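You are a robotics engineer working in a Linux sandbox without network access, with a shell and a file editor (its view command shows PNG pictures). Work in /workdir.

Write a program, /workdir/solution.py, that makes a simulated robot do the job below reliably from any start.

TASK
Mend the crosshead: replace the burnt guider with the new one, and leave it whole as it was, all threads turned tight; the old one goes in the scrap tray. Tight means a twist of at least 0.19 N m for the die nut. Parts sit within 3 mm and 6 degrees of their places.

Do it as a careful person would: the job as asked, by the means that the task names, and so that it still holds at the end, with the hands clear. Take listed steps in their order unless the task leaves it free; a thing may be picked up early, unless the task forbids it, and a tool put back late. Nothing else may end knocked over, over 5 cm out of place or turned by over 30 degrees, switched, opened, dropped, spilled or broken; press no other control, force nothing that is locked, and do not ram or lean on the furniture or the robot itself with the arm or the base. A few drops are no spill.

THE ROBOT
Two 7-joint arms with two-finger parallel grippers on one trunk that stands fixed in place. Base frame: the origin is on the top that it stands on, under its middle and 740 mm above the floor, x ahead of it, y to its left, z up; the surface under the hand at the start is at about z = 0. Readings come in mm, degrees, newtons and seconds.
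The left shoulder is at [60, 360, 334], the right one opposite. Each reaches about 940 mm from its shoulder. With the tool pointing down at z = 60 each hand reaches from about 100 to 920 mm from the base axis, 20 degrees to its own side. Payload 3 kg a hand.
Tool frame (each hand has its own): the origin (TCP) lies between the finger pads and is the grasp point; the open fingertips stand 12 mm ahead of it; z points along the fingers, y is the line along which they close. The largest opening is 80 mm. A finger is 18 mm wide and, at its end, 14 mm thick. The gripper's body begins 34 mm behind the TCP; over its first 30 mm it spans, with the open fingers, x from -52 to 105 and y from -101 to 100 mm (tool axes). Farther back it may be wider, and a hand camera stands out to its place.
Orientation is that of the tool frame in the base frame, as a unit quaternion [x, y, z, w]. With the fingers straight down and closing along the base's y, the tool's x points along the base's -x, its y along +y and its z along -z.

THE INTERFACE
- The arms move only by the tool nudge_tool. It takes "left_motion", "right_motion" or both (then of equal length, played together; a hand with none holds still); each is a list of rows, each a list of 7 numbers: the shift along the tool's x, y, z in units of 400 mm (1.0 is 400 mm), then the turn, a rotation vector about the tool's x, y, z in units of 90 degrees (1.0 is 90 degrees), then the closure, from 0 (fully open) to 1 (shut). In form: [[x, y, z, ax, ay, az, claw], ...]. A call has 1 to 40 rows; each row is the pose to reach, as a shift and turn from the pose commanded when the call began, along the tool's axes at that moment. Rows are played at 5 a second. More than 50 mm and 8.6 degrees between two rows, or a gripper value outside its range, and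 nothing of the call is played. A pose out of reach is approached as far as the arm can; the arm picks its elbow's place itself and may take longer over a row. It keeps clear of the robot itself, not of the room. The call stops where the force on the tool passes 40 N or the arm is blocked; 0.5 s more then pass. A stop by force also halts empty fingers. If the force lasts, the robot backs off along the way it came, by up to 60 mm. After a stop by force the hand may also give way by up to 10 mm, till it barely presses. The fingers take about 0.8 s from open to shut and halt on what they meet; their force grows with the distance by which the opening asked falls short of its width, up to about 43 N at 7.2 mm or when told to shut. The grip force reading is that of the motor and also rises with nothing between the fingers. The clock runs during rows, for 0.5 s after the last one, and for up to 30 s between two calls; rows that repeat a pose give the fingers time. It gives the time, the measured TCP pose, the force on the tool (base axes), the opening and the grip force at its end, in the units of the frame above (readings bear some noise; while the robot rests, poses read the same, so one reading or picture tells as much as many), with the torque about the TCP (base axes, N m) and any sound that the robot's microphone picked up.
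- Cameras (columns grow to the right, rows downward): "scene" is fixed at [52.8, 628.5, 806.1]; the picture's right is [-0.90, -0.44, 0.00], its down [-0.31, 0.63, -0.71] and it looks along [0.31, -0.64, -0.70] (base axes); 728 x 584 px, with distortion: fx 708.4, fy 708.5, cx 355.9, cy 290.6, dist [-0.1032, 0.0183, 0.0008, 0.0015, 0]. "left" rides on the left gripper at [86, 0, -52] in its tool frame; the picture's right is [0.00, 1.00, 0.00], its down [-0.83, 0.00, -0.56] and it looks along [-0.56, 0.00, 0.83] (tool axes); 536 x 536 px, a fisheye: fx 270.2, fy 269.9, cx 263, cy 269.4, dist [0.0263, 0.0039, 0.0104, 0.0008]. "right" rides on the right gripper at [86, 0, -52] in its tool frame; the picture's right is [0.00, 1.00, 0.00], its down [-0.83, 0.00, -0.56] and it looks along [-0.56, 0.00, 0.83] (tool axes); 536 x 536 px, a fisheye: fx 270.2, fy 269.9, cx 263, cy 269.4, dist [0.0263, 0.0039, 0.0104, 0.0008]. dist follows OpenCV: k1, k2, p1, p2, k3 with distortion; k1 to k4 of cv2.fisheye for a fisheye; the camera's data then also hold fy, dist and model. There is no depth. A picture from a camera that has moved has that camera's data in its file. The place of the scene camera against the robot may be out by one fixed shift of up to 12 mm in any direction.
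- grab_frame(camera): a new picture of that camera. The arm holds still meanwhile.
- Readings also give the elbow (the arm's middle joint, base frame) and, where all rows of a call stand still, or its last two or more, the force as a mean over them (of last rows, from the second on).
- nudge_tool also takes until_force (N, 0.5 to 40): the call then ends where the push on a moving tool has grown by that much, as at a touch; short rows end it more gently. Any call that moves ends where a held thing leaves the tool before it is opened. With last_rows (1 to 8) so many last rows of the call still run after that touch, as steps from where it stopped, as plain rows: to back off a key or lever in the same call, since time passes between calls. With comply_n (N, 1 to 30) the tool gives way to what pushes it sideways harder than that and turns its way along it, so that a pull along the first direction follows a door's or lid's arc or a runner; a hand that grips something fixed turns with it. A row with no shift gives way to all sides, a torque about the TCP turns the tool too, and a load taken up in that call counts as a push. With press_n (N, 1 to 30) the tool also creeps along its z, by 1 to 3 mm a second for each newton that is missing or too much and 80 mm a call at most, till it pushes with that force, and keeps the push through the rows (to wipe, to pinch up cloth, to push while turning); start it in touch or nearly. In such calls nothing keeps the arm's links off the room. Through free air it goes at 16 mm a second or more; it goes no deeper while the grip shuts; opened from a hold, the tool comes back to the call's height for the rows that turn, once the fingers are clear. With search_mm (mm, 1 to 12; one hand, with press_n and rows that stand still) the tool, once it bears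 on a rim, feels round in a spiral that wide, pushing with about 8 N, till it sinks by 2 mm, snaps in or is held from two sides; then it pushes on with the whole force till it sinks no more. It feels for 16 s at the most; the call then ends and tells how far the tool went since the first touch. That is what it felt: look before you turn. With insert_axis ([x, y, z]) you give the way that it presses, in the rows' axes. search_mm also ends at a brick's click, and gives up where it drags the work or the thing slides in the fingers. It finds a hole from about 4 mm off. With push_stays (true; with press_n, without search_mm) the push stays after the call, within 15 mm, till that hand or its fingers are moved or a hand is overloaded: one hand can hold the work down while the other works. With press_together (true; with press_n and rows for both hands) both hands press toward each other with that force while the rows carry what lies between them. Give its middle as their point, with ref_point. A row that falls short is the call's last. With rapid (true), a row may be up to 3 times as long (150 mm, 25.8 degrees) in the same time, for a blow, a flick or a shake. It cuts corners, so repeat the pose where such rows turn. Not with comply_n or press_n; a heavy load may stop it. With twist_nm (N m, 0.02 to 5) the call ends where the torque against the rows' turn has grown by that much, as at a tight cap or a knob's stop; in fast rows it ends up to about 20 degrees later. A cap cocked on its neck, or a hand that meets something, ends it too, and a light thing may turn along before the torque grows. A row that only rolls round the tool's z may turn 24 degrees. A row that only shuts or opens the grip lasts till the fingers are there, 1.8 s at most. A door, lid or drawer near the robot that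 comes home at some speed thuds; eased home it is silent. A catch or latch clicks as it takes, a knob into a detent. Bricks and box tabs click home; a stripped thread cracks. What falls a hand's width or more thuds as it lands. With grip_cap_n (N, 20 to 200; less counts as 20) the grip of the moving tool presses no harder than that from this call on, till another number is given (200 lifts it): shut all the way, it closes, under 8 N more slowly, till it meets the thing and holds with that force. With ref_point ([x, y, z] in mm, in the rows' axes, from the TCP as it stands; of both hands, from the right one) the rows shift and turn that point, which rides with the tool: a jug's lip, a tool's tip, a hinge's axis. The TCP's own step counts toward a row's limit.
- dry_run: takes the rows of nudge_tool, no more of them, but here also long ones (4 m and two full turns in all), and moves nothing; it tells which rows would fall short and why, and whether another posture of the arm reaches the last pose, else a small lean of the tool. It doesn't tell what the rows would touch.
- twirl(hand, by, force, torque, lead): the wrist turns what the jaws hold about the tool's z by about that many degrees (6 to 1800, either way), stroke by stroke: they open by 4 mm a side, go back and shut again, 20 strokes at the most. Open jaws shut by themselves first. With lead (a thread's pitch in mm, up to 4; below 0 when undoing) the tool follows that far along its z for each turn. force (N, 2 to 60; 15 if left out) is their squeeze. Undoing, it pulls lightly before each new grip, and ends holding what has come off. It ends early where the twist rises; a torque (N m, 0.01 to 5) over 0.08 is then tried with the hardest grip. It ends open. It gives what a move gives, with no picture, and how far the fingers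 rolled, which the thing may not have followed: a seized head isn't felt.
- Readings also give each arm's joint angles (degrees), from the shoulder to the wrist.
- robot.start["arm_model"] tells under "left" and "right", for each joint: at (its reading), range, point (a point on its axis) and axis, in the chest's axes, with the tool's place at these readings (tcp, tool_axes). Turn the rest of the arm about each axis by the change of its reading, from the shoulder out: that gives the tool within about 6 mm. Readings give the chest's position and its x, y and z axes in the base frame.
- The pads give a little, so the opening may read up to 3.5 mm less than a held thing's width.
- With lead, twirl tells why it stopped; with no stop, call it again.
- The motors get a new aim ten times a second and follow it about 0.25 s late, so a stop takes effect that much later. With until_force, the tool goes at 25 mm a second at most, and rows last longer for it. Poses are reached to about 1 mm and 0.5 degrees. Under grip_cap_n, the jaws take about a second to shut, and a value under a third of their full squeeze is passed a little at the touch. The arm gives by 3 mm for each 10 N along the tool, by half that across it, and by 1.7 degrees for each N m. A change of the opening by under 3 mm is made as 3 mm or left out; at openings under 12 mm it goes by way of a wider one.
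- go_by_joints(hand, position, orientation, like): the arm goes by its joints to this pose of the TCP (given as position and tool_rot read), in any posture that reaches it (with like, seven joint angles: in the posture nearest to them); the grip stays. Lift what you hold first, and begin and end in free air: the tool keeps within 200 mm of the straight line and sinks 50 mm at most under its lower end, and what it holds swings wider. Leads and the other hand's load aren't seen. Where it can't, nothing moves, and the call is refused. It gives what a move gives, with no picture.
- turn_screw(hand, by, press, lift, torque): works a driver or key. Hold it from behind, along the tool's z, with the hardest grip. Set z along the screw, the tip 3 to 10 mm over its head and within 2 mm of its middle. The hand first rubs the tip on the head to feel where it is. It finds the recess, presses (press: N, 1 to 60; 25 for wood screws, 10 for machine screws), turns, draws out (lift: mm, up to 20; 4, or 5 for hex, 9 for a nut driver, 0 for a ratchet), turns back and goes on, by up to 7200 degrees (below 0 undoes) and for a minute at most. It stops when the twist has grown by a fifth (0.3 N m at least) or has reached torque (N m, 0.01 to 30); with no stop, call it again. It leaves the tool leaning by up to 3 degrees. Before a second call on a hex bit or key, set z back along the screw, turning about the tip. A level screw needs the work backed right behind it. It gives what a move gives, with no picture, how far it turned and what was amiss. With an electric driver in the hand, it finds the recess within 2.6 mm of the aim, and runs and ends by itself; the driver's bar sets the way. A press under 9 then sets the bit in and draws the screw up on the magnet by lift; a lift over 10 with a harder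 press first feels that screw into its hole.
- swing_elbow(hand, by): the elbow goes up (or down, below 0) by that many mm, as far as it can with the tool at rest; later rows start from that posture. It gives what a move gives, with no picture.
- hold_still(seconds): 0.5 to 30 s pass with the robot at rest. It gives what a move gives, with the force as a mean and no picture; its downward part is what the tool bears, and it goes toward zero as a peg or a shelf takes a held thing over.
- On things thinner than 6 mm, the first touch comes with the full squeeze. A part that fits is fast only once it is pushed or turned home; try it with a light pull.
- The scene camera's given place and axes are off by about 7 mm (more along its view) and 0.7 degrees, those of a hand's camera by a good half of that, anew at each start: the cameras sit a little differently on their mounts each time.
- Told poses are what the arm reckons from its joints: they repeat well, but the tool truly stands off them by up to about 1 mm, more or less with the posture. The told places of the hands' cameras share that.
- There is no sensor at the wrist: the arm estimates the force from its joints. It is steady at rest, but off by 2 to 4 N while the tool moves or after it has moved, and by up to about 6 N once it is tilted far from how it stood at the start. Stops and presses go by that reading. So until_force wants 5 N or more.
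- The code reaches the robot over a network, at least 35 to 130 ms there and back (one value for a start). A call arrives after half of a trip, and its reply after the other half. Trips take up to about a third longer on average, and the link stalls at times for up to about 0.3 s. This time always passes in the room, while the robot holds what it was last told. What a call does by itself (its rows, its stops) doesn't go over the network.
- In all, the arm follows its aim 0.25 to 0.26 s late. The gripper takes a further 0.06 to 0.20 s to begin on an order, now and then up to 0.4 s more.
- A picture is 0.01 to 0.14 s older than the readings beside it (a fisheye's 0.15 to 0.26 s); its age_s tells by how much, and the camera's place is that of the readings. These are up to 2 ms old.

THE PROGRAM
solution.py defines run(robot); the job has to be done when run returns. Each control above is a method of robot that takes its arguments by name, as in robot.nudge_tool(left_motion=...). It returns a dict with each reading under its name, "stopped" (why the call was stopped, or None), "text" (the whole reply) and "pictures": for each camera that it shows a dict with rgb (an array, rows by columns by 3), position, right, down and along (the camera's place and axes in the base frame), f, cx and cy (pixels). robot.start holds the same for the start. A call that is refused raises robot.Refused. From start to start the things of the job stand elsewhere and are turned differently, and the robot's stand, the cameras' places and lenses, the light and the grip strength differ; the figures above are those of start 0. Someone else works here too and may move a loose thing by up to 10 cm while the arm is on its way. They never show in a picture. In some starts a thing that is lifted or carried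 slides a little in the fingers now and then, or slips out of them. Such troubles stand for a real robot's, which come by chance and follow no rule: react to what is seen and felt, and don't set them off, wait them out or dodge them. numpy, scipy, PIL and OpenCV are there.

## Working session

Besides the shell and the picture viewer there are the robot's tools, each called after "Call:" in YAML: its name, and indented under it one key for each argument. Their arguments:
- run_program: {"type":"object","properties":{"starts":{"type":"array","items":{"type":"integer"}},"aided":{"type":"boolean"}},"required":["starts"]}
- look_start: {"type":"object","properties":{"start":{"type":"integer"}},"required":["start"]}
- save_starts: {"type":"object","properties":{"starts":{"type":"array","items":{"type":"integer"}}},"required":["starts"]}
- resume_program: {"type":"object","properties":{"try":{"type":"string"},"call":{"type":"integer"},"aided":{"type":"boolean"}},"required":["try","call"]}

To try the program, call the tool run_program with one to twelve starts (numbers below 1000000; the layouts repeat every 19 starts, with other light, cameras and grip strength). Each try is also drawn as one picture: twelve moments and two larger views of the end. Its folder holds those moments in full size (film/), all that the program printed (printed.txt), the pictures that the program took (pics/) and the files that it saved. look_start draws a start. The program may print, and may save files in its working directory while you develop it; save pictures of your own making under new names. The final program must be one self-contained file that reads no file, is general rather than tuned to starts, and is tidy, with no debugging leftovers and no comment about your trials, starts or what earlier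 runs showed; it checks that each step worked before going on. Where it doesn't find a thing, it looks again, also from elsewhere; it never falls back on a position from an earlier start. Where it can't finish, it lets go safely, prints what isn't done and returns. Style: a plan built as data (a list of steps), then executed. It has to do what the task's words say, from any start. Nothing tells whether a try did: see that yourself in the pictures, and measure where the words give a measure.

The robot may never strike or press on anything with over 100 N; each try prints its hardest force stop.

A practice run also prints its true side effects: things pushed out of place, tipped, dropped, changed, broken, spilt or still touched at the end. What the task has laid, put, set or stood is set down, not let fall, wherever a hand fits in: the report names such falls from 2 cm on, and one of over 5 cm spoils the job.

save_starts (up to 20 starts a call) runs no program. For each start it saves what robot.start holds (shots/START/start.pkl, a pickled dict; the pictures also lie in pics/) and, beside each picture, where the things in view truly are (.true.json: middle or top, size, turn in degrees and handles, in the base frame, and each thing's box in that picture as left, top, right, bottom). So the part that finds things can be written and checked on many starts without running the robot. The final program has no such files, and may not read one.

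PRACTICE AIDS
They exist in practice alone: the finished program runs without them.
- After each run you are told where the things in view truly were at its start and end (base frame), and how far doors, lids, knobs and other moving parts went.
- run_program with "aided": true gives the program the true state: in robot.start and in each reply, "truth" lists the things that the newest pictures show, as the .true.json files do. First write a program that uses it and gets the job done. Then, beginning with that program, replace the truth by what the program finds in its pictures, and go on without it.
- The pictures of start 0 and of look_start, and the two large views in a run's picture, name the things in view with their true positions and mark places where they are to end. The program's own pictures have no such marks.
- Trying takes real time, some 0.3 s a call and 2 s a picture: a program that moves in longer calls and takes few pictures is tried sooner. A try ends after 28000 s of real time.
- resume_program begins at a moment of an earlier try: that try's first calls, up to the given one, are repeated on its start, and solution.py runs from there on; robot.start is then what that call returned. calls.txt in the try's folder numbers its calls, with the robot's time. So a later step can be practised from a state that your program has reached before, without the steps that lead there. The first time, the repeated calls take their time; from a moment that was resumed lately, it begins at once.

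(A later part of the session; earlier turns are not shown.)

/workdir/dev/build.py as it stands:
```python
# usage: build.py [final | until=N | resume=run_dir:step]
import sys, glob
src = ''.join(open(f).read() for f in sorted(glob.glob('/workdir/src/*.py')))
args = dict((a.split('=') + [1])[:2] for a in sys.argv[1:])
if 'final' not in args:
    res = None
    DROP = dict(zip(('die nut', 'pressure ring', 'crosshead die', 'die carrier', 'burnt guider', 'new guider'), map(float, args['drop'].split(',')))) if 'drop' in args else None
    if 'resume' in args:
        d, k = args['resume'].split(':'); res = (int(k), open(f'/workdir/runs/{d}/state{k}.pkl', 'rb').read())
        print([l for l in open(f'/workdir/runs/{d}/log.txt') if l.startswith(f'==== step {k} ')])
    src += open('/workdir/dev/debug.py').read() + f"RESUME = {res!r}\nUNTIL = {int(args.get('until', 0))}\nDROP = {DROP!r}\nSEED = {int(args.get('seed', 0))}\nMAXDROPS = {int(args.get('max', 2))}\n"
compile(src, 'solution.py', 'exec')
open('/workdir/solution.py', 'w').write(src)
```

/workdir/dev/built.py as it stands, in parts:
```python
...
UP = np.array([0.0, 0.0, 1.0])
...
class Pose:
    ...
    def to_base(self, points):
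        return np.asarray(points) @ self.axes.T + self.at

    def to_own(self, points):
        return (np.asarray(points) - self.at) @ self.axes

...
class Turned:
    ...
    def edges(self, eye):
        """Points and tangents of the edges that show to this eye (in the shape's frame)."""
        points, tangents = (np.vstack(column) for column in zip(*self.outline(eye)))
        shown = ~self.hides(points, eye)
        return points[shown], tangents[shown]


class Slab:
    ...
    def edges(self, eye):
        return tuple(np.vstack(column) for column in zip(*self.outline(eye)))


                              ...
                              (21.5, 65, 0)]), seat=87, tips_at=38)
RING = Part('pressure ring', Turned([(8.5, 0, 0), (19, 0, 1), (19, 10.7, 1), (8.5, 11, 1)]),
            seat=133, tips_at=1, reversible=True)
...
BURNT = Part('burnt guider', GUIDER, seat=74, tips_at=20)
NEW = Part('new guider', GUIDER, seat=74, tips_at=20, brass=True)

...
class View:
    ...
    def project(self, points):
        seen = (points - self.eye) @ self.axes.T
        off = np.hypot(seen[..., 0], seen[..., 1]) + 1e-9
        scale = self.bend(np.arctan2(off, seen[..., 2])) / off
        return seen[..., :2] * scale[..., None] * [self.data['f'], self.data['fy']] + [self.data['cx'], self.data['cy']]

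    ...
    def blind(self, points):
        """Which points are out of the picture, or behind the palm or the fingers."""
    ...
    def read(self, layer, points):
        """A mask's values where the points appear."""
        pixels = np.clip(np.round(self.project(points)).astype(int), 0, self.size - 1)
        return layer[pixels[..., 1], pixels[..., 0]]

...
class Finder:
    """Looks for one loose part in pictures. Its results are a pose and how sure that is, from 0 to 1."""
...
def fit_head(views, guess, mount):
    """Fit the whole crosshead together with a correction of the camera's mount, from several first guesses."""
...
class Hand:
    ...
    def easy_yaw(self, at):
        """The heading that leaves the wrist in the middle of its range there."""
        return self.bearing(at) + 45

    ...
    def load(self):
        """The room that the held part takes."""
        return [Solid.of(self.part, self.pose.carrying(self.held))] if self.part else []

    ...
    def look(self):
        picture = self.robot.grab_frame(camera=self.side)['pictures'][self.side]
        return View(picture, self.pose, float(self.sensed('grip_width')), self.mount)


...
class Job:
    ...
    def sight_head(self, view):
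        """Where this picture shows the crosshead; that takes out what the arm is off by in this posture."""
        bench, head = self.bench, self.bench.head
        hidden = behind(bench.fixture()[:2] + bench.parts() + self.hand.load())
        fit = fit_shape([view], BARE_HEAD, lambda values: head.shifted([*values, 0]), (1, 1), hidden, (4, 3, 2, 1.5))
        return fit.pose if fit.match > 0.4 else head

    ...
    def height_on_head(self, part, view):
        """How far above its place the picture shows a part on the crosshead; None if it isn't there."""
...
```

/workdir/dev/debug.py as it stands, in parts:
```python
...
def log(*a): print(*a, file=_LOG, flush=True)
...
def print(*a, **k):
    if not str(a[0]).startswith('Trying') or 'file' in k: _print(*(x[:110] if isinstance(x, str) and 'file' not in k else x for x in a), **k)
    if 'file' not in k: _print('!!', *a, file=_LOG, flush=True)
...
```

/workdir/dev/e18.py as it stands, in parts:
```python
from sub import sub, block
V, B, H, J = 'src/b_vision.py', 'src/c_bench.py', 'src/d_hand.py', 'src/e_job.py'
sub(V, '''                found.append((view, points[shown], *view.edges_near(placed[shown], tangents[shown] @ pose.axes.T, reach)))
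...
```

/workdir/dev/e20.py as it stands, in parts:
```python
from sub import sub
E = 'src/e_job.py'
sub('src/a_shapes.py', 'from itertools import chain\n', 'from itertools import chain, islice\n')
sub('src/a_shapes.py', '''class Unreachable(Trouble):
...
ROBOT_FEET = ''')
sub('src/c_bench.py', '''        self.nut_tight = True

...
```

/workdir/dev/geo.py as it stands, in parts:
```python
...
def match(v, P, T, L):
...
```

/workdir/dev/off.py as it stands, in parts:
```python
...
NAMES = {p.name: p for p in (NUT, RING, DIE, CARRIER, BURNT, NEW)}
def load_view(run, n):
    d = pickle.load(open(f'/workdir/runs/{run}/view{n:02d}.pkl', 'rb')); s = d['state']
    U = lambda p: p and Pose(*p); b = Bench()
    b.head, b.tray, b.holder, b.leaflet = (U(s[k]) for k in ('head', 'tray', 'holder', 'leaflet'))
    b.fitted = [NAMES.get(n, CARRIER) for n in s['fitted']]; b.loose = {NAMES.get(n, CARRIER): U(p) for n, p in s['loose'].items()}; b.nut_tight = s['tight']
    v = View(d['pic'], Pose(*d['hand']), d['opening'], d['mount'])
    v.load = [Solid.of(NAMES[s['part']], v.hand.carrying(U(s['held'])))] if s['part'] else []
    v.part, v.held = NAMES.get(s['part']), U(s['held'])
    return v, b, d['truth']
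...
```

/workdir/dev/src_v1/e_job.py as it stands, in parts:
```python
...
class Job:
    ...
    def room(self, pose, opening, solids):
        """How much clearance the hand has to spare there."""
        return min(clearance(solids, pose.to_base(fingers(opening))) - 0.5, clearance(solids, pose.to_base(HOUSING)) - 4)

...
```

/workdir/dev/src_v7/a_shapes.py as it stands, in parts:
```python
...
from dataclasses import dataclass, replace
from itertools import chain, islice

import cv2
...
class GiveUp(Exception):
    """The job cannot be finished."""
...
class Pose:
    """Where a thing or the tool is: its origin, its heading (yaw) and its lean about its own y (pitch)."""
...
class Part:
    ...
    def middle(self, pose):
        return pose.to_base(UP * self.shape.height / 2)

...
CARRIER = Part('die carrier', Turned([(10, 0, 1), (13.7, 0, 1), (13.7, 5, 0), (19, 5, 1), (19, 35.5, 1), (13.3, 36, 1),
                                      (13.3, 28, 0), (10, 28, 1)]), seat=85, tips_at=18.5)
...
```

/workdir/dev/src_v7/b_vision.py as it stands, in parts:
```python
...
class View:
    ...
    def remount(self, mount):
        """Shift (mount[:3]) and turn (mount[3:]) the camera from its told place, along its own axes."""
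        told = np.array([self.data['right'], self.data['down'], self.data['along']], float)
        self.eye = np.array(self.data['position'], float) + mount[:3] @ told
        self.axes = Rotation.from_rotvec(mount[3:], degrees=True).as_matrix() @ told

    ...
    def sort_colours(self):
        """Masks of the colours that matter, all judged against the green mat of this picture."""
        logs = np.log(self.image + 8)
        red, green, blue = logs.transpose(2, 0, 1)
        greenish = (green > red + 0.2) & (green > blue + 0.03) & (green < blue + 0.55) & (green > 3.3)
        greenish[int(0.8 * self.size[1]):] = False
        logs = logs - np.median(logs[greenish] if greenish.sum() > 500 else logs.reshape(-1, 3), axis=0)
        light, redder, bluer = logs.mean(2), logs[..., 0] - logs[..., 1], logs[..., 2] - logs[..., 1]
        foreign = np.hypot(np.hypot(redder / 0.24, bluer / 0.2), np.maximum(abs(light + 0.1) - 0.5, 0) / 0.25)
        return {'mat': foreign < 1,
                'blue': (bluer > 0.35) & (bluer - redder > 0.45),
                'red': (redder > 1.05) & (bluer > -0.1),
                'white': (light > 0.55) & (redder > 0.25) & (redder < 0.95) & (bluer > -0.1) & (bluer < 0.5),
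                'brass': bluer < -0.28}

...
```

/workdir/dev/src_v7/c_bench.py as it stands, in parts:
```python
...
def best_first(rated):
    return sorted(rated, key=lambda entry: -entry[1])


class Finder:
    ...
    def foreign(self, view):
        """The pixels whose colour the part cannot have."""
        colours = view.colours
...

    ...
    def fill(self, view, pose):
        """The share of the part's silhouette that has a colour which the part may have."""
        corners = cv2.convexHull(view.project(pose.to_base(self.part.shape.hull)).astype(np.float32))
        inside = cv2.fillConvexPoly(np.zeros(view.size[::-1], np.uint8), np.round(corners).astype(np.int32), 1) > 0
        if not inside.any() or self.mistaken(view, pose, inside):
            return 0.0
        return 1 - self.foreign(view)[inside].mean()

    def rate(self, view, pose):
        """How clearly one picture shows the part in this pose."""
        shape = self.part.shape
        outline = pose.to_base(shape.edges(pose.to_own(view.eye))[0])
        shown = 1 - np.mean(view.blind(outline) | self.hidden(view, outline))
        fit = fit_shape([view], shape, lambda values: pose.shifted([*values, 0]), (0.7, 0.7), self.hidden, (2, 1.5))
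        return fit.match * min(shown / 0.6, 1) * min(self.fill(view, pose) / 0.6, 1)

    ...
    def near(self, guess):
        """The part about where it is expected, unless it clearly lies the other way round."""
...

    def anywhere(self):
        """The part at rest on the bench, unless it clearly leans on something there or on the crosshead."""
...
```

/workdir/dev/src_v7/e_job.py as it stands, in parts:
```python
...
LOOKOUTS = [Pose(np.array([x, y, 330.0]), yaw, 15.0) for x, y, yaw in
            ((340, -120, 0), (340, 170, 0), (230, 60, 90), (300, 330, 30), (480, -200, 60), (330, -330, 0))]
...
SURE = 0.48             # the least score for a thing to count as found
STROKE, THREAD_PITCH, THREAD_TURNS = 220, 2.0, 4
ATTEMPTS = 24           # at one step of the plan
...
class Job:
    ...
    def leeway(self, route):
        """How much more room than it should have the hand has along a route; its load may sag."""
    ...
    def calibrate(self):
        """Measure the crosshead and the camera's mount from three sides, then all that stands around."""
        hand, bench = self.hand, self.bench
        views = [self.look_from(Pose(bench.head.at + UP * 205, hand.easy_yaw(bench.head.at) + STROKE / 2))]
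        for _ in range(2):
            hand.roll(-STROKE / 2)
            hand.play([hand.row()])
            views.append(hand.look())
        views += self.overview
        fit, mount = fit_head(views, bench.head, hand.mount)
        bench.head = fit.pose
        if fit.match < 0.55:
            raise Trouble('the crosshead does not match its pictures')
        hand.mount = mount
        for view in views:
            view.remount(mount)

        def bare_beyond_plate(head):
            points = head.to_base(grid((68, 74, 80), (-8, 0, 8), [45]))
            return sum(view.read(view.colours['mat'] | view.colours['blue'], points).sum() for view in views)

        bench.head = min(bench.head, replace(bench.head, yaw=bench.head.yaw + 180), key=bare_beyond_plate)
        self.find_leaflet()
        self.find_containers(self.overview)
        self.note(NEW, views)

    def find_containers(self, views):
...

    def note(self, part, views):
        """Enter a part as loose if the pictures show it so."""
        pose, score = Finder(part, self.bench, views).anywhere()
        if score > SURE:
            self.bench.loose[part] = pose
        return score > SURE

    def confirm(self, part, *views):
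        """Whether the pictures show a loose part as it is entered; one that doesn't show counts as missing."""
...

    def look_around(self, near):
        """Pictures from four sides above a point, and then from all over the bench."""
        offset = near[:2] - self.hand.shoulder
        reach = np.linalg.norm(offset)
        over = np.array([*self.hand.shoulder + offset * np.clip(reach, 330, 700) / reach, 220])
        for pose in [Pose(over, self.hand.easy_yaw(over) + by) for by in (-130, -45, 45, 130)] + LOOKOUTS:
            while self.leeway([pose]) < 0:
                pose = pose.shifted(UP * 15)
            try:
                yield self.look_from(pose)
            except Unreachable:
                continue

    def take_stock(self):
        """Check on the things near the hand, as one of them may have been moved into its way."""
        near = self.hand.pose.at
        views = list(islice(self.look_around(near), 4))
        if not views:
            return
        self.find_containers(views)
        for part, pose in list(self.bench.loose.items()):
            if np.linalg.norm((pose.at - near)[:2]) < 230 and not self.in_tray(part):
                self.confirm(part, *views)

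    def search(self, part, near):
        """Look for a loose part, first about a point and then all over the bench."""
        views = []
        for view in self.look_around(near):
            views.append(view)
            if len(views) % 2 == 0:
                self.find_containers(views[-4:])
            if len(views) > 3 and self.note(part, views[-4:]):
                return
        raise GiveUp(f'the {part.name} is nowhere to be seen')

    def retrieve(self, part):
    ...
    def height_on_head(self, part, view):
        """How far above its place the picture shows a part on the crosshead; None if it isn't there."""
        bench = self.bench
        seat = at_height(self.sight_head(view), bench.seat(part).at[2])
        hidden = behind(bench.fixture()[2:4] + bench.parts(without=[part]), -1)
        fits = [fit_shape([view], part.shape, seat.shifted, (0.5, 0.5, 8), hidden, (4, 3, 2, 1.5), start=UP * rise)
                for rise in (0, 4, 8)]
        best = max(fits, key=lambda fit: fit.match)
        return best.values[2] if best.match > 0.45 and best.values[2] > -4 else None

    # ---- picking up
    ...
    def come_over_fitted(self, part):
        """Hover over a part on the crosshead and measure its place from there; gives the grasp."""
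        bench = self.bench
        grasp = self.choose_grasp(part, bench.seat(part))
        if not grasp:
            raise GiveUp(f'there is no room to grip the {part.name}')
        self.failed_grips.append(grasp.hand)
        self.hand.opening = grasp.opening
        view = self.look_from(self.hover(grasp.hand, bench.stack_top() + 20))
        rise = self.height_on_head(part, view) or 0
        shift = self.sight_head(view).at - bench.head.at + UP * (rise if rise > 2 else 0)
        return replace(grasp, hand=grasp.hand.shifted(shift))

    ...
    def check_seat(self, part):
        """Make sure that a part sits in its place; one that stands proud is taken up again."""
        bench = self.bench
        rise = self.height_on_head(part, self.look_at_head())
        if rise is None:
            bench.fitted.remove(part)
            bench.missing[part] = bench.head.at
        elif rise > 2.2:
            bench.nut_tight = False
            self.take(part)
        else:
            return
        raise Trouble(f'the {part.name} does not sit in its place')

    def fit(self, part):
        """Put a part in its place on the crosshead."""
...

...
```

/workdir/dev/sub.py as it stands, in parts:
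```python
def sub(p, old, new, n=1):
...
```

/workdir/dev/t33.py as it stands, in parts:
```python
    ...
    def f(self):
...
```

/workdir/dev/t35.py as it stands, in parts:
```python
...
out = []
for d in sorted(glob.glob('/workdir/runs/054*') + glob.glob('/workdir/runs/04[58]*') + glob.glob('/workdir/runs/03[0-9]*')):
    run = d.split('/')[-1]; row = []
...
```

View /workdir/pics/a.png

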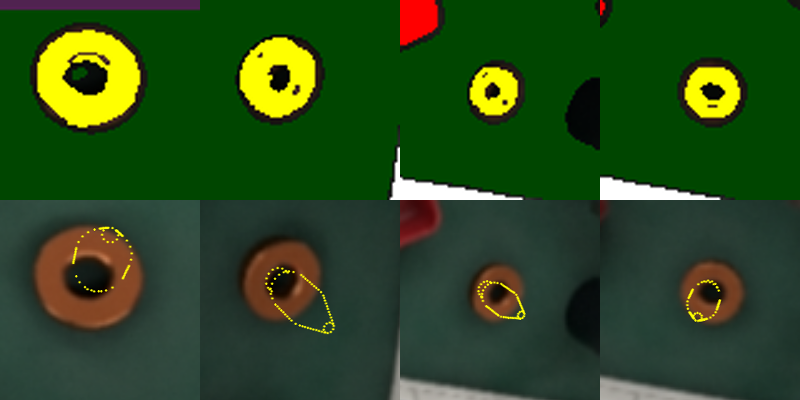

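```bash
cd /workdir/dev; cat > t37.py <<'EOF'
from off import *
def chan(v):
    logs = np.log(v.image + 8); red, green, blue = logs.transpose(2, 0, 1)
    g = (green > red + 0.2) & (green > blue + 0.03) & (green < blue + 0.55) & (green > 3.3); g[int(0.8 * 536):] = False
    logs = logs - np.median(logs[g], axis=0)
    return logs[..., 0] - logs[..., 1], logs[..., 2] - logs[..., 1]
res = {'new guider': [], 'pressure ring': []}
for d in sorted(glob.glob('/workdir/runs/054*') + glob.glob('/workdir/runs/04[58]*') + glob.glob('/workdir/runs/03[0-9]*')):
    run = d.split('/')[-1]
    for n in range(6, 45):
        if not os.path.exists(d + f'/view{n:02d}.pkl'): break
        D = pickle.load(open(d + f'/view{n:02d}.pkl', 'rb')); s = D['state']
        if not (('new guider' in s['loose']) or ('pressure ring' in s['loose'])) or n % 2: continue
        v, b, T = load_view(run, n); r, bl = chan(v)
        for part in (NEW, RING):
            if part not in b.loose: continue
            p = b.loose[part]; f = Finder(part, b, [v])
            outline = p.to_base(part.shape.edges(p.to_own(v.eye))[0])
            if np.mean(v.blind(outline) | f.hidden(v, outline)) > 0.1: continue
            corners = cv2.convexHull(v.project(p.to_base(part.shape.hull)).astype(np.float32))
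            inside = cv2.fillConvexPoly(np.zeros(v.size[::-1], np.uint8), np.round(corners).astype(np.int32), 1) > 0
            m = inside & v.colours['brass']
            if m.sum() > 30: res[part.name].append([*np.percentile(r[m], (10, 50, 90)), *np.percentile((r + bl)[m], (10, 50, 90)), p.lies])
for k, a in res.items():
    a = np.array(a); print(k, len(a))
    for i, nm in enumerate(('r10', 'r50', 'r90', 'r+b 10', 'r+b 50', 'r+b 90')): print('  ', nm, np.percentile(a[:, i], (0, 2, 10, 50, 90, 98, 100)))
EOF
time python t37.py
```

```text
new guider 380
   r10 [-0.15 -0.13 -0.02  0.1   0.41  0.44  0.46]
   r50 [0.03 0.05 0.08 0.22 0.58 0.59 0.61]
   r90 [0.22 0.25 0.32 0.45 0.64 0.85 0.93]
   r+b 10 [-0.81 -0.73 -0.67 -0.5  -0.09 -0.06 -0.03]
   r+b 50 [-0.52 -0.5  -0.47 -0.31 -0.    0.02  0.05]
   r+b 90 [-0.28 -0.24 -0.21 -0.03  0.11  0.16  0.27]
pressure ring 405
   r10 [0.46 0.51 0.6  0.78 0.87 0.9  0.92]
   r50 [0.64 0.77 0.86 0.92 0.96 0.98 0.99]
   r90 [0.87 0.91 0.93 0.97 1.   1.19 1.33]
   r+b 10 [-0.04  0.02  0.1   0.28  0.49  0.55  0.59]
   r+b 50 [0.09 0.23 0.49 0.58 0.6  0.61 0.62]
   r+b 90 [0.4  0.55 0.57 0.61 0.64 0.77 0.92]
real	1m0.684s
user	0m55.515s
sys	0m2.521s
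```

```bash
cd /workdir/dev; cat > e21.py <<'EOF'
from sub import sub
E = 'src/e_job.py'
sub('src/b_vision.py', "'brass': bluer < -0.28}", "'brass': (bluer < -0.28) & (redder < 0.72)}")
sub('src/c_bench.py', '''        """The share of the part's silhouette that has a colour which the part may have."""
''', '''        """How well the colours within the part's silhouette suit it, from 0 to 1. Brass mirrors what is around it."""
''')
sub('src/c_bench.py', '''        return 1 - self.foreign(view)[inside].mean()
''', '''        return min(np.mean(~self.foreign(view)[inside]) / (0.33 if self.part.brass else 0.6), 1)
''')
sub('src/c_bench.py', "min(self.fill(view, pose) / 0.6, 1)", "self.fill(view, pose)")
sub(E, '''    def look_around(self, near):
        """Pictures from four sides above a point, and then from all over the bench."""
        offset = near[:2] - self.hand.shoulder
        reach = np.linalg.norm(offset)
        over = np.array([*self.hand.shoulder + offset * np.clip(reach, 330, 700) / reach, 220])
        for pose in [Pose(over, self.hand.easy_yaw(over) + by) for by in (-130, -45, 45, 130)] + LOOKOUTS:
            while self.leeway([pose]) < 0:
''', '''    def around(self, near, height):
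        """Poses that show a point from four sides."""
        offset = near[:2] - self.hand.shoulder
        reach = np.linalg.norm(offset)
        over = np.array([*self.hand.shoulder + offset * np.clip(reach, 330, 700) / reach, height])
        return [Pose(over, self.hand.easy_yaw(over) + by) for by in (-130, -45, 45, 130)]

    def tour(self, poses):
        """Pictures from those of the poses that are within reach, each raised till the hand has room."""
        for pose in poses:
            while self.leeway([pose]) < 0:
''')
sub(E, '''        views = list(islice(self.look_around(near), 4))
        if not views:
            return
        self.find_containers(views)
''', '''        views = list(self.tour(self.around(near, 220))) or [self.hand.look()]
        self.find_containers(views)
''')
sub(E, '''    def search(self, part, near):
        """Look for a loose part, first about a point and then all over the bench."""
        views = []
        for view in self.look_around(near):
            views.append(view)
            if len(views) % 2 == 0:
                self.find_containers(views[-4:])
            if len(views) > 3 and self.note(part, views[-4:]):
                return
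        raise GiveUp(f'the {part.name} is nowhere to be seen')
''', '''    def sightings(self, part, near):
        """Where a part seems to be and how sure that is: seen about a point, all over the bench, and from close by."""
        views, finds = [], []
        for view in self.tour(self.around(near, 220) + LOOKOUTS):
            views.append(view)
            if len(views) % 2 == 0:
                self.find_containers(views[-4:])
            if len(views) > 3:
                finds.append(Finder(part, self.bench, views[-4:]).anywhere())
                yield finds[-1]
        for pose, _ in best_first(finds)[:2]:
            if views := list(self.tour(self.around(pose.at, 110))):
                yield Finder(part, self.bench, views).anywhere()

    def search(self, part, near):
        """Look for a loose part till it is seen for sure."""
        for pose, score in self.sightings(part, near):
            if score > SURE:
                self.bench.loose[part] = pose
                return
        raise GiveUp(f'the {part.name} is nowhere to be seen')
''')
sub(E, '''    def note(self, part, views):
        """Enter a part as loose if the pictures show it so."""
        pose, score = Finder(part, self.bench, views).anywhere()
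        if score > SURE:
            self.bench.loose[part] = pose
        return score > SURE

''', '')
sub(E, '''        self.note(NEW, views)
''', '''        pose, score = Finder(NEW, bench, views).anywhere()
        if score > SURE:
            bench.loose[NEW] = pose
''')
sub('src/a_shapes.py', 'from itertools import chain, islice\n', 'from itertools import chain\n')
EOF
python e21.py; grep -n "\.note(\|look_around" ../src/*.py
cat > t38.py <<'EOF'
from off import *
from multiprocessing import Pool
def one(d):
    run = d.split('/')[-1]
    try:
        m = pickle.load(open(d + '/view06.pkl', 'rb'))['mount']; _, b, T = load_view(run, 6)
        V = [load_view(run, n)[0] for n in (3, 4, 5, 1, 2)]
    except Exception: return None
    t = load_view(run, 5)[2].get('new guider')
    if not t or len(b.fitted) < 5: return None
    for v in V: v.remount(m)
    b.loose.pop(NEW, None); p, s = Finder(NEW, b, V).anywhere()
    # absence: late views, the guider is fitted
    N = len(glob.glob(d + '/view*.pkl')); s2 = -1
    late = [load_view(run, n) for n in range(18, N + 1)]; late = [x for x in late if NEW in x[1].fitted and CARRIER in x[1].fitted and RING in x[1].loose and not x[0].part]
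    if late: b2 = late[0][1]; b2.fitted.remove(NEW); s2 = Finder(NEW, b2, [x[0] for x in late[:4]]).anywhere()[1]
    return run, int(run.split('start')[-1]) % 19, round(float(np.linalg.norm(NEW.middle(p) - t['centre'])), 1), round(s, 2), round(s2, 2)
if __name__ == '__main__':
    with Pool(2) as p: R = [r for r in p.map(one, sorted(glob.glob('/workdir/runs/054*') + glob.glob('/workdir/runs/04[58]*') + glob.glob('/workdir/runs/051*'))) if r]
    for r in sorted(R, key=lambda r: r[3])[:8]: print(r)
    print(len(R), 'worst err', max(r[2] for r in R), 'false', sorted(r[4] for r in R)[-6:])
EOF
time python t38.py
```

```text
('048_start599', 10, 2.2, np.float64(0.6), np.float64(0.03))
('054_start783', 4, 0.2, np.float64(0.62), np.float64(-0.02))
('054_start779', 0, 1.8, np.float64(0.63), np.float64(-0.01))
('054_start778', 18, 1.0, np.float64(0.65), np.float64(0.0))
('045_start574', 4, 0.9, np.float64(0.66), np.float64(-0.0))
('048_start594', 5, 1.0, np.float64(0.66), np.float64(0.02))
('048_start601', 12, 0.7, np.float64(0.66), np.float64(-0.0))
('054_start773', 13, 1.3, np.float64(0.66), np.float64(0.02))
34 worst err 2.2 false [np.float64(0.06), np.float64(0.08), np.float64(0.09), np.float64(0.09), np.float64(0.1), np.float64(0.1)]
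real	8m54.106s
user	16m17.549s
sys	0m5.853s
```

```bash
cd /workdir/dev; cat > t39.py <<'EOF'
import glob, re, sys, numpy as np, collections
np.set_printoptions(suppress=True, precision=2, linewidth=200)
S = collections.defaultdict(list)
for d in sorted(sum((glob.glob(f'/workdir/runs/{a}*') for a in sys.argv[1:]), [])):
    try: L = open(d + '/log.txt').read().split('\n')
    except Exception: continue
    r = d.split('/')[-1]; fits = []
    for i, l in enumerate(L):
        if m := re.match(r'    near (.*?) P\(.*-> P.* p([-\d.]+)\) ([-\d.]+)', l):
            if not any(x.startswith('!!') for x in L[i+1:i+2]): S['near ' + m[1]].append((float(m[3]), r))
        if m := re.match(r'    anywhere (.*?) -> .*\) ([-\d.]+)', l): S['any ' + m[1]].append((float(m[2]), r))
        if m := re.match(r'    fit_head.* m([\d.]+)', l): S['head'].append((float(m[1]), r))
        if m := re.match(r'    find_slab +(red).*\) ([\d.]+)$', l):
            if any('is_bare' in x or 'placing' in x or 'fit_load' in x or 'fit_head' in x for x in L[i-4:i]): S['tray'].append((float(m[2]), r))
        if m := re.match(r'    fit_load +(.*?) P.* True -> .* m([\d.]+)', l): S['load ' + m[1]].append((float(m[2]), r))
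        if m := re.match(r'       fit sight_head.* m([\d.]+)', l): S['sight_head'].append((float(m[1]), r))
        if m := re.match(r'       fit height_on_head.* m([\d.]+)', l): fits.append(float(m[1]))
        if m := re.match(r'    height_on_head +(.*?) +-> (\S+)', l):
            S['hoh ' + m[1]].append((max(fits), r)); fits = []
            if m[2] != 'None': S['-rise ' + m[1]].append((-float(m[2]), r))
for k in sorted(S):
    a = sorted(S[k]); print(f'{k:22}', len(a), 'p10/50', np.percentile([x[0] for x in a], (10, 50)), 'low', [(x[0], x[1].replace('_start', '/')) for x in a[:4]])
EOF
python t39.py 045 048 049 05
```

```text
-rise burnt guider     38 p10/50 [-0.28 -0.03] low [(-0.45, '045/586'), (-0.34, '051/765'), (-0.3, '048/578'), (-0.29, '045/573')]
-rise crosshead die    70 p10/50 [-0.8 -0.4] low [(-1.5, '054/780'), (-1.02, '054/774'), (-0.96, '045/585'), (-0.84, '045/586')]
-rise die carrier      73 p10/50 [-0.68 -0.23] low [(-0.98, '045/585'), (-0.93, '054/779'), (-0.85, '048/601'), (-0.72, '045/587')]
-rise die nut          70 p10/50 [-0.11  0.14] low [(-0.69, '045/573'), (-0.25, '045/578'), (-0.24, '052/767'), (-0.17, '054/772')]
-rise new guider       37 p10/50 [0.06 1.01] low [(-3.99, '045/578'), (-3.95, '045/578'), (0.05, '045/578'), (0.05, '045/579')]
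-rise pressure ring    75 p10/50 [-1.03 -0.39] low [(-1.39, '048/601'), (-1.38, '054/772'), (-1.3, '054/774'), (-1.22, '048/601')]
any burnt guider       3 p10/50 [0.75 0.8 ] low [(0.74, '045/578'), (0.8, '045/578'), (0.89, '054/775')]
any crosshead die      5 p10/50 [0.67 0.72] low [(0.65, '045/585'), (0.69, '045/573'), (0.72, '053/765'), (0.74, '045/586')]
any die carrier        7 p10/50 [0.39 0.76] low [(0.34, '052/767'), (0.43, '052/767'), (0.68, '052/767'), (0.76, '045/574')]
any die nut            11 p10/50 [0.71 0.77] low [(0.65, '048/601'), (0.71, '045/576'), (0.73, '054/779'), (0.75, '048/601')]
any new guider         52 p10/50 [0.45 0.66] low [(0.41, '048/601'), (0.41, '048/601'), (0.41, '048/601'), (0.41, '054/772')]
any pressure ring      13 p10/50 [0.5  0.55] low [(0.49, '045/587'), (0.5, '045/587'), (0.51, '045/587'), (0.54, '045/587')]
head                   34 p10/50 [0.7  0.76] low [(0.68, '054/779'), (0.69, '048/594'), (0.69, '054/780'), (0.7, '048/601')]
hoh burnt guider       38 p10/50 [0.79 0.81] low [(0.77, '045/579'), (0.77, '054/779'), (0.78, '054/783'), (0.79, '045/581')]
hoh crosshead die      70 p10/50 [0.61 0.68] low [(0.53, '054/779'), (0.55, '048/594'), (0.55, '048/594'), (0.55, '054/783')]
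hoh die carrier        73 p10/50 [0.65 0.72] low [(0.62, '048/594'), (0.62, '054/778'), (0.62, '054/778'), (0.62, '054/780')]
hoh die nut            70 p10/50 [0.68 0.75] low [(0.58, '048/594'), (0.65, '048/594'), (0.65, '054/778'), (0.66, '054/778')]
hoh new guider         40 p10/50 [0.48 0.76] low [(0.28, '054/779'), (0.31, '045/583'), (0.42, '045/571'), (0.45, '045/578')]
hoh pressure ring      76 p10/50 [0.61 0.67] low [(0.22, '045/587'), (0.57, '045/585'), (0.57, '048/594'), (0.57, '054/780')]
load burnt guider      34 p10/50 [0.52 0.67] low [(0.46, '048/578'), (0.51, '045/574'), (0.51, '045/583'), (0.51, '054/778')]
load crosshead die     72 p10/50 [0.54 0.61] low [(0.36, '048/589'), (0.4, '048/596'), (0.42, '045/571'), (0.51, '054/780')]
load die carrier       67 p10/50 [0.53 0.59] low [(0.4, '048/589'), (0.43, '054/779'), (0.46, '054/780'), (0.49, '048/601')]
load die nut           68 p10/50 [0.55 0.66] low [(0.45, '045/574'), (0.48, '054/776'), (0.52, '048/601'), (0.52, '054/782')]
load new guider        36 p10/50 [0.47 0.63] low [(0.26, '045/578'), (0.4, '054/778'), (0.44, '054/783'), (0.46, '054/775')]
load pressure ring     69 p10/50 [0.53 0.65] low [(0.41, '045/583'), (0.43, '054/780'), (0.47, '054/780'), (0.49, '048/472')]
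near burnt guider      35 p10/50 [0.76 0.82] low [(0.68, '045/578'), (0.76, '045/571'), (0.76, '045/573'), (0.76, '045/585')]
near crosshead die     43 p10/50 [0.55 0.61] low [(0.51, '054/779'), (0.52, '054/783'), (0.54, '054/778'), (0.55, '045/573')]
near die carrier       36 p10/50 [0.65 0.69] low [(0.58, '054/779'), (0.62, '054/783'), (0.64, '054/778'), (0.64, '054/780')]
near die nut           50 p10/50 [0.54 0.69] low [(0.0, '051/767'), (0.03, '052/767'), (0.42, '048/601'), (0.51, '048/601')]
near new guider        42 p10/50 [0.57 0.66] low [(0.51, '048/594'), (0.54, '054/783'), (0.56, '045/579'), (0.56, '054/778')]
near pressure ring     41 p10/50 [0.56 0.66] low [(0.5, '048/601'), (0.55, '054/772'), (0.55, '054/779'), (0.56, '045/581')]
sight_head             766 p10/50 [0.69 0.78] low [(0.0, '048/589'), (0.0, '054/779'), (0.46, '049/601'), (0.47, '054/780')]
tray                   70 p10/50 [0.72 0.77] low [(0.03, '054/776'), (0.68, '048/594'), (0.69, '045/579'), (0.69, '045/581')]
```

```bash
cd /workdir; for r in 054_start779 045_start583 045_start571; do echo == $r; grep -B6 -A2 "height_on_head  new guider  -> None" runs/$r/log.txt | grep -v "^  #" | cut -c1-170; done; grep -B8 -A6 "fit sight_head.*m0.00" runs/054_start779/log.txt | cut -c1-190; grep -h "height_on_head  new guider" -B3 runs/05*/log.txt | grep "fit height" | awk '{print $NF}' | sort | uniq -c | head -20 | tr '\n' ' '
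```

```text
== 054_start779
       fit sight_head Fit([-0.3  0. ] m0.82)
    sight_head   -> P([305.1 151.3   0. ] y-0 p0.0)
       fit height_on_head Fit([ 0.  -0.1  1.1] m0.20)
       fit height_on_head Fit([-0.   0.1  5.2] m0.27)
       fit height_on_head Fit([-0.   0.1  5.1] m0.28)
    height_on_head  new guider  -> None
>> search  new guider [219.8 128.4 114.2]
== 045_start583
       fit sight_head Fit([ 0.  -0.2] m0.64)
    sight_head   -> P([254.6  49.6   0. ] y-0 p0.0)
       fit height_on_head Fit([-0.1 -0.2 -2. ] m0.29)
       fit height_on_head Fit([-0.2 -0.2  5.1] m0.28)
       fit height_on_head Fit([-0.2 -0.1  5.1] m0.31)
    height_on_head  new guider  -> None
>> search  new guider [192.4  -2.1 154.6]
== 045_start571
       fit sight_head Fit([0.2 0.3] m0.81)
    sight_head   -> P([204.4 151.8   0. ] y0 p0.0)
       fit height_on_head Fit([-0.1 -0.   4.5] m0.38)
       fit height_on_head Fit([0.  0.  4.6] m0.40)
       fit height_on_head Fit([0.2 0.  4.8] m0.42)
    height_on_head  new guider  -> None
>> search  new guider [230.3 132.2 165.2]
      T die nut [172, 65, 108] y-22 t90
>> insert  die nut
    placing  P([305.4 151.3 123. ] y0 p0.0) -> P([305.4 151.3 138.2] y105 p-65.0)
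  #276 r t474.3 n23  p[305.8, 151.5, 218.0] y105 p-64.7 F[2.0, -0.3, -5.6] Mz0.14 w51.8 f28.1 q[53, 8, 2, 136, 109, 45, -143]  
      T die nut [305, 151, 201] y-24 t3
  #277 picture 41
    fit_load  die nut P([-46.4   0.  -21.6] y0 p65.0) True -> Fit([-2.9  0.1  0.1  0.2] m0.62)
    fit_load  die nut P([-46.4   0.  -21.6] y0 p65.0) False -> Fit([-2.3  0.6 -1.2  0.1] m0.65)
       fit sight_head Fit([0. 0.] m0.00)
    sight_head   -> P([305.4 151.3   0. ] y-0 p0.0)
  #278 r t475.8 n2  p[305.6, 152.4, 209.2] y105 p-65.3 F[4.5, -1.8, -6.0] Mz0.13 w51.8 f28.0 q[52, 9, 2, 135, 109, 47, -144]  
      T die nut [305, 152, 192] y-24 t4
  #279 r t477.2 n3 {'until_force': 7} p[305.0, 152.6, 196.8] y105 p-65.3 F[2.0, -1.1, -6.5] Mz0.03 w51.8 f27.7 q[52, 11, 2, 135, 110, 47, -146] stopped in row 1 (right hand): the force on th
      T die nut [305, 151, 180] y-24 t3
  #280 r t498.2 n2 {'press_n': 10, 'search_mm': 3} p[305.0, 151.9, 139.4] y105 p-65.4 F[-3.1, -10.0, 8.6] Mz0.12 w51.8 f28.0 q[51, 19, 3, 133, 115, 49, -154]  ['the right tool went since the
      1 m0.20)       1 m0.27)       1 m0.28)       1 m0.31)       2 m0.34)       1 m0.37)       3 m0.38)       2 m0.39)       1 m0.40)       2 m0.41)       1 m0.42)       1 m0.44)       1 m0.60)       1 m0.61)       1 m0.68)       3 m0.71)       1 m0.72)       4 m0.74)       3 m0.75)       3 m0.76) 
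```

```bash
cd /workdir; grep -B12 -A10 "height_on_head  new guider  -> 3.9" runs/045_start578/log.txt | grep -v "^  #\|sight_head" | cut -c1-170 | head -50; cd dev; cat > t40.py <<'EOF'
from off import *
import re
rows = []
for d in sorted(glob.glob('/workdir/runs/0[345]*')):
    try: L = open(d + '/log.txt').read().split('\n')
    except Exception: continue
    n = 0; fits = []
    for l in L:
        if m := re.search(r'picture (\d+)$', l): n = int(m[1])
        if m := re.match(r'       fit height_on_head Fit\(\[(.*)\] m([\d.]+)', l): fits.append((float(m[2]), float(m[1].split()[-1])))
        if m := re.match(r'    height_on_head +(.*?) +-> (\S+)', l):
            if fits:
                D = pickle.load(open(d + f'/view{n:02d}.pkl', 'rb')); t = D['truth'].get(m[1]); head = D['state']['head'][0]
                part = NAMES[m[1]]
                there = t and np.linalg.norm(np.array(t['centre']) - head - UP * (part.seat + part.shape.height / 2)) < 12
                if t and not there: rows.append((m[1], *max(fits), d.split('/')[-1], n, t['centre']))
            fits = []
for r in sorted(rows, key=lambda r: -r[1])[:25]: print(r)
EOF
python t40.py
```

```text
      T new guider [302, 65, 102] y-96 t58
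      T new guider [302, 64, 102] y-91 t50
       fit height_on_head Fit([-0.   0.1 -0.1] m0.41)
       fit height_on_head Fit([-0.3  0.   4. ] m0.48)
       fit height_on_head Fit([-0.2  0.1  9. ] m0.43)
    height_on_head  new guider  -> 3.99
>> take  new guider
    choose_grasp  new guider P([305.7  49.8  74. ] y-0 p0.0) -> G(P([305.7  49.8 106. ] y105 p0.0) o46 held P([  0.   0. -32.] y0 p0.0))
       fit height_on_head Fit([-0.2 -0.  -0.1] m0.37)
       fit height_on_head Fit([-0.3 -0.   4. ] m0.45)
       fit height_on_head Fit([-0.3  0.   7.4] m0.39)
    height_on_head  new guider  -> 3.95
      T new guider [304, 64, 101] y-92 t51
      T new guider [303, 64, 123] y-92 t51
!! Trying again: the new guider does not sit in its place.
>> recover  the new guider does not sit in its place
('new guider', 0.48, 4.0, '045_start578', 28, [302.0, 63.0, 101.0])
('new guider', 0.45, 4.0, '045_start578', 29, [302.0, 63.0, 101.0])
('new guider', 0.42, 4.8, '045_start571', 22, [288.0, 72.0, 9.0])
('new guider', 0.41, 7.0, '037_start207', 21, [250.0, 212.0, 103.0])
('new guider', 0.4, 8.4, '037_start202', 31, [262.0, 195.0, 110.0])
('new guider', 0.39, 3.5, '037_start207', 48, [249.0, 212.0, 101.0])
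('crosshead die', 0.38, 7.4, '036_start191', 25, [204.0, 149.0, 149.0])
('crosshead die', 0.38, 1.8, '036_start193', 25, [254.0, 50.0, 150.0])
('new guider', 0.37, 3.5, '037_start207', 47, [249.0, 212.0, 101.0])
('new guider', 0.36, 4.2, '037_start207', 106, [249.0, 212.0, 101.0])
('new guider', 0.35, 4.2, '037_start207', 56, [249.0, 212.0, 101.0])
('new guider', 0.33, -0.8, '037_start207', 71, [249.0, 212.0, 101.0])
('new guider', 0.32, 4.2, '037_start202', 30, [262.0, 195.0, 110.0])
('new guider', 0.31, 9.1, '036_start192', 19, [201.0, 245.0, 11.0])
('pressure ring', 0.31, 1.4, '037_start203', 38, [291.0, 162.0, 6.0])
('new guider', 0.31, 5.1, '045_start583', 18, [173.0, -20.0, 25.0])
('new guider', 0.3, 0.8, '037_start207', 88, [249.0, 212.0, 101.0])
('new guider', 0.29, 3.2, '036_start192', 24, [201.0, 245.0, 11.0])
('new guider', 0.29, 4.5, '037_start207', 80, [249.0, 212.0, 101.0])
('new guider', 0.29, -0.1, '037_start207', 97, [249.0, 212.0, 101.0])
('new guider', 0.28, 5.1, '054_start779', 18, [220.0, 127.0, 25.0])
('die carrier', 0.27, -2.5, '037_start201', 16, [340.0, -161.0, 19.0])
('new guider', 0.26, -1.9, '037_start207', 29, [250.0, 212.0, 103.0])
('new guider', 0.26, -1.0, '037_start207', 36, [250.0, 212.0, 103.0])
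('new guider', 0.24, 2.9, '037_start207', 63, [249.0, 212.0, 101.0])
```

```bash
cd /workdir/dev; cat > e22.py <<'EOF'
from sub import sub
E = 'src/e_job.py'
sub(E, '''        best = max(fits, key=lambda fit: fit.match)
        return best.values[2] if best.match > 0.45 and best.values[2] > -4 else None
''', '''        match, rise = max((fit.match, fit.values[2]) for fit in fits)
        return rise if rise > -4 and match > (0.55 if rise > PROUD else 0.45) else None
''')
sub(E, "UP * (rise if rise > 2 else 0)", "UP * (rise if rise > PROUD else 0)")
sub(E, "elif rise > 2.2:", "elif rise > PROUD:")
sub(E, "STROKE, THREAD_PITCH", "PROUD = 2.2             # a part that stands this much too high is not in its place\nSTROKE, THREAD_PITCH")
EOF
python e22.py; cd ..; python dev/build.py drop=0.5,0.25,0.3,0.3,0.3,0.35 max=3 seed=7; awk 'length > 120' src/*.py
```

```text
Traceback (most recent call last):
  File "/workdir/dev/e22.py", line 10, in <module>
    sub(E, "STROKE, THREAD_PITCH", "PROUD = 2.2             # a part that stands this much too high is not in its place\nSTROKE, THREAD_PITCH")
    ~~~^^^^^^^^^^^^^^^^^^^^^^^^^^^^^^^^^^^^^^^^^^^^^^^^^^^^^^^^^^^^^^^^^^^^^^^^^^^^^^^^^^^^^^^^^^^^^^^^^^^^^^^^^^^^^^^^^^^^^^^^^^^^^^^^^^^^^^^^
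  File "/workdir/dev/sub.py", line 2, in sub
    s = open('/workdir/' + p).read(); assert s.count(old) >= 1 and (n == 0 or s.count(old) == n), (s.count(old), old); open('/workdir/' + p, 'w').write(s.replace(old, new))
                                             ^^^^^^^^^^^^^^^^^^^^^^^^^^^^^^^^^^^^^^^^^^^^^^^^^^^
AssertionError: (2, 'STROKE, THREAD_PITCH')
```

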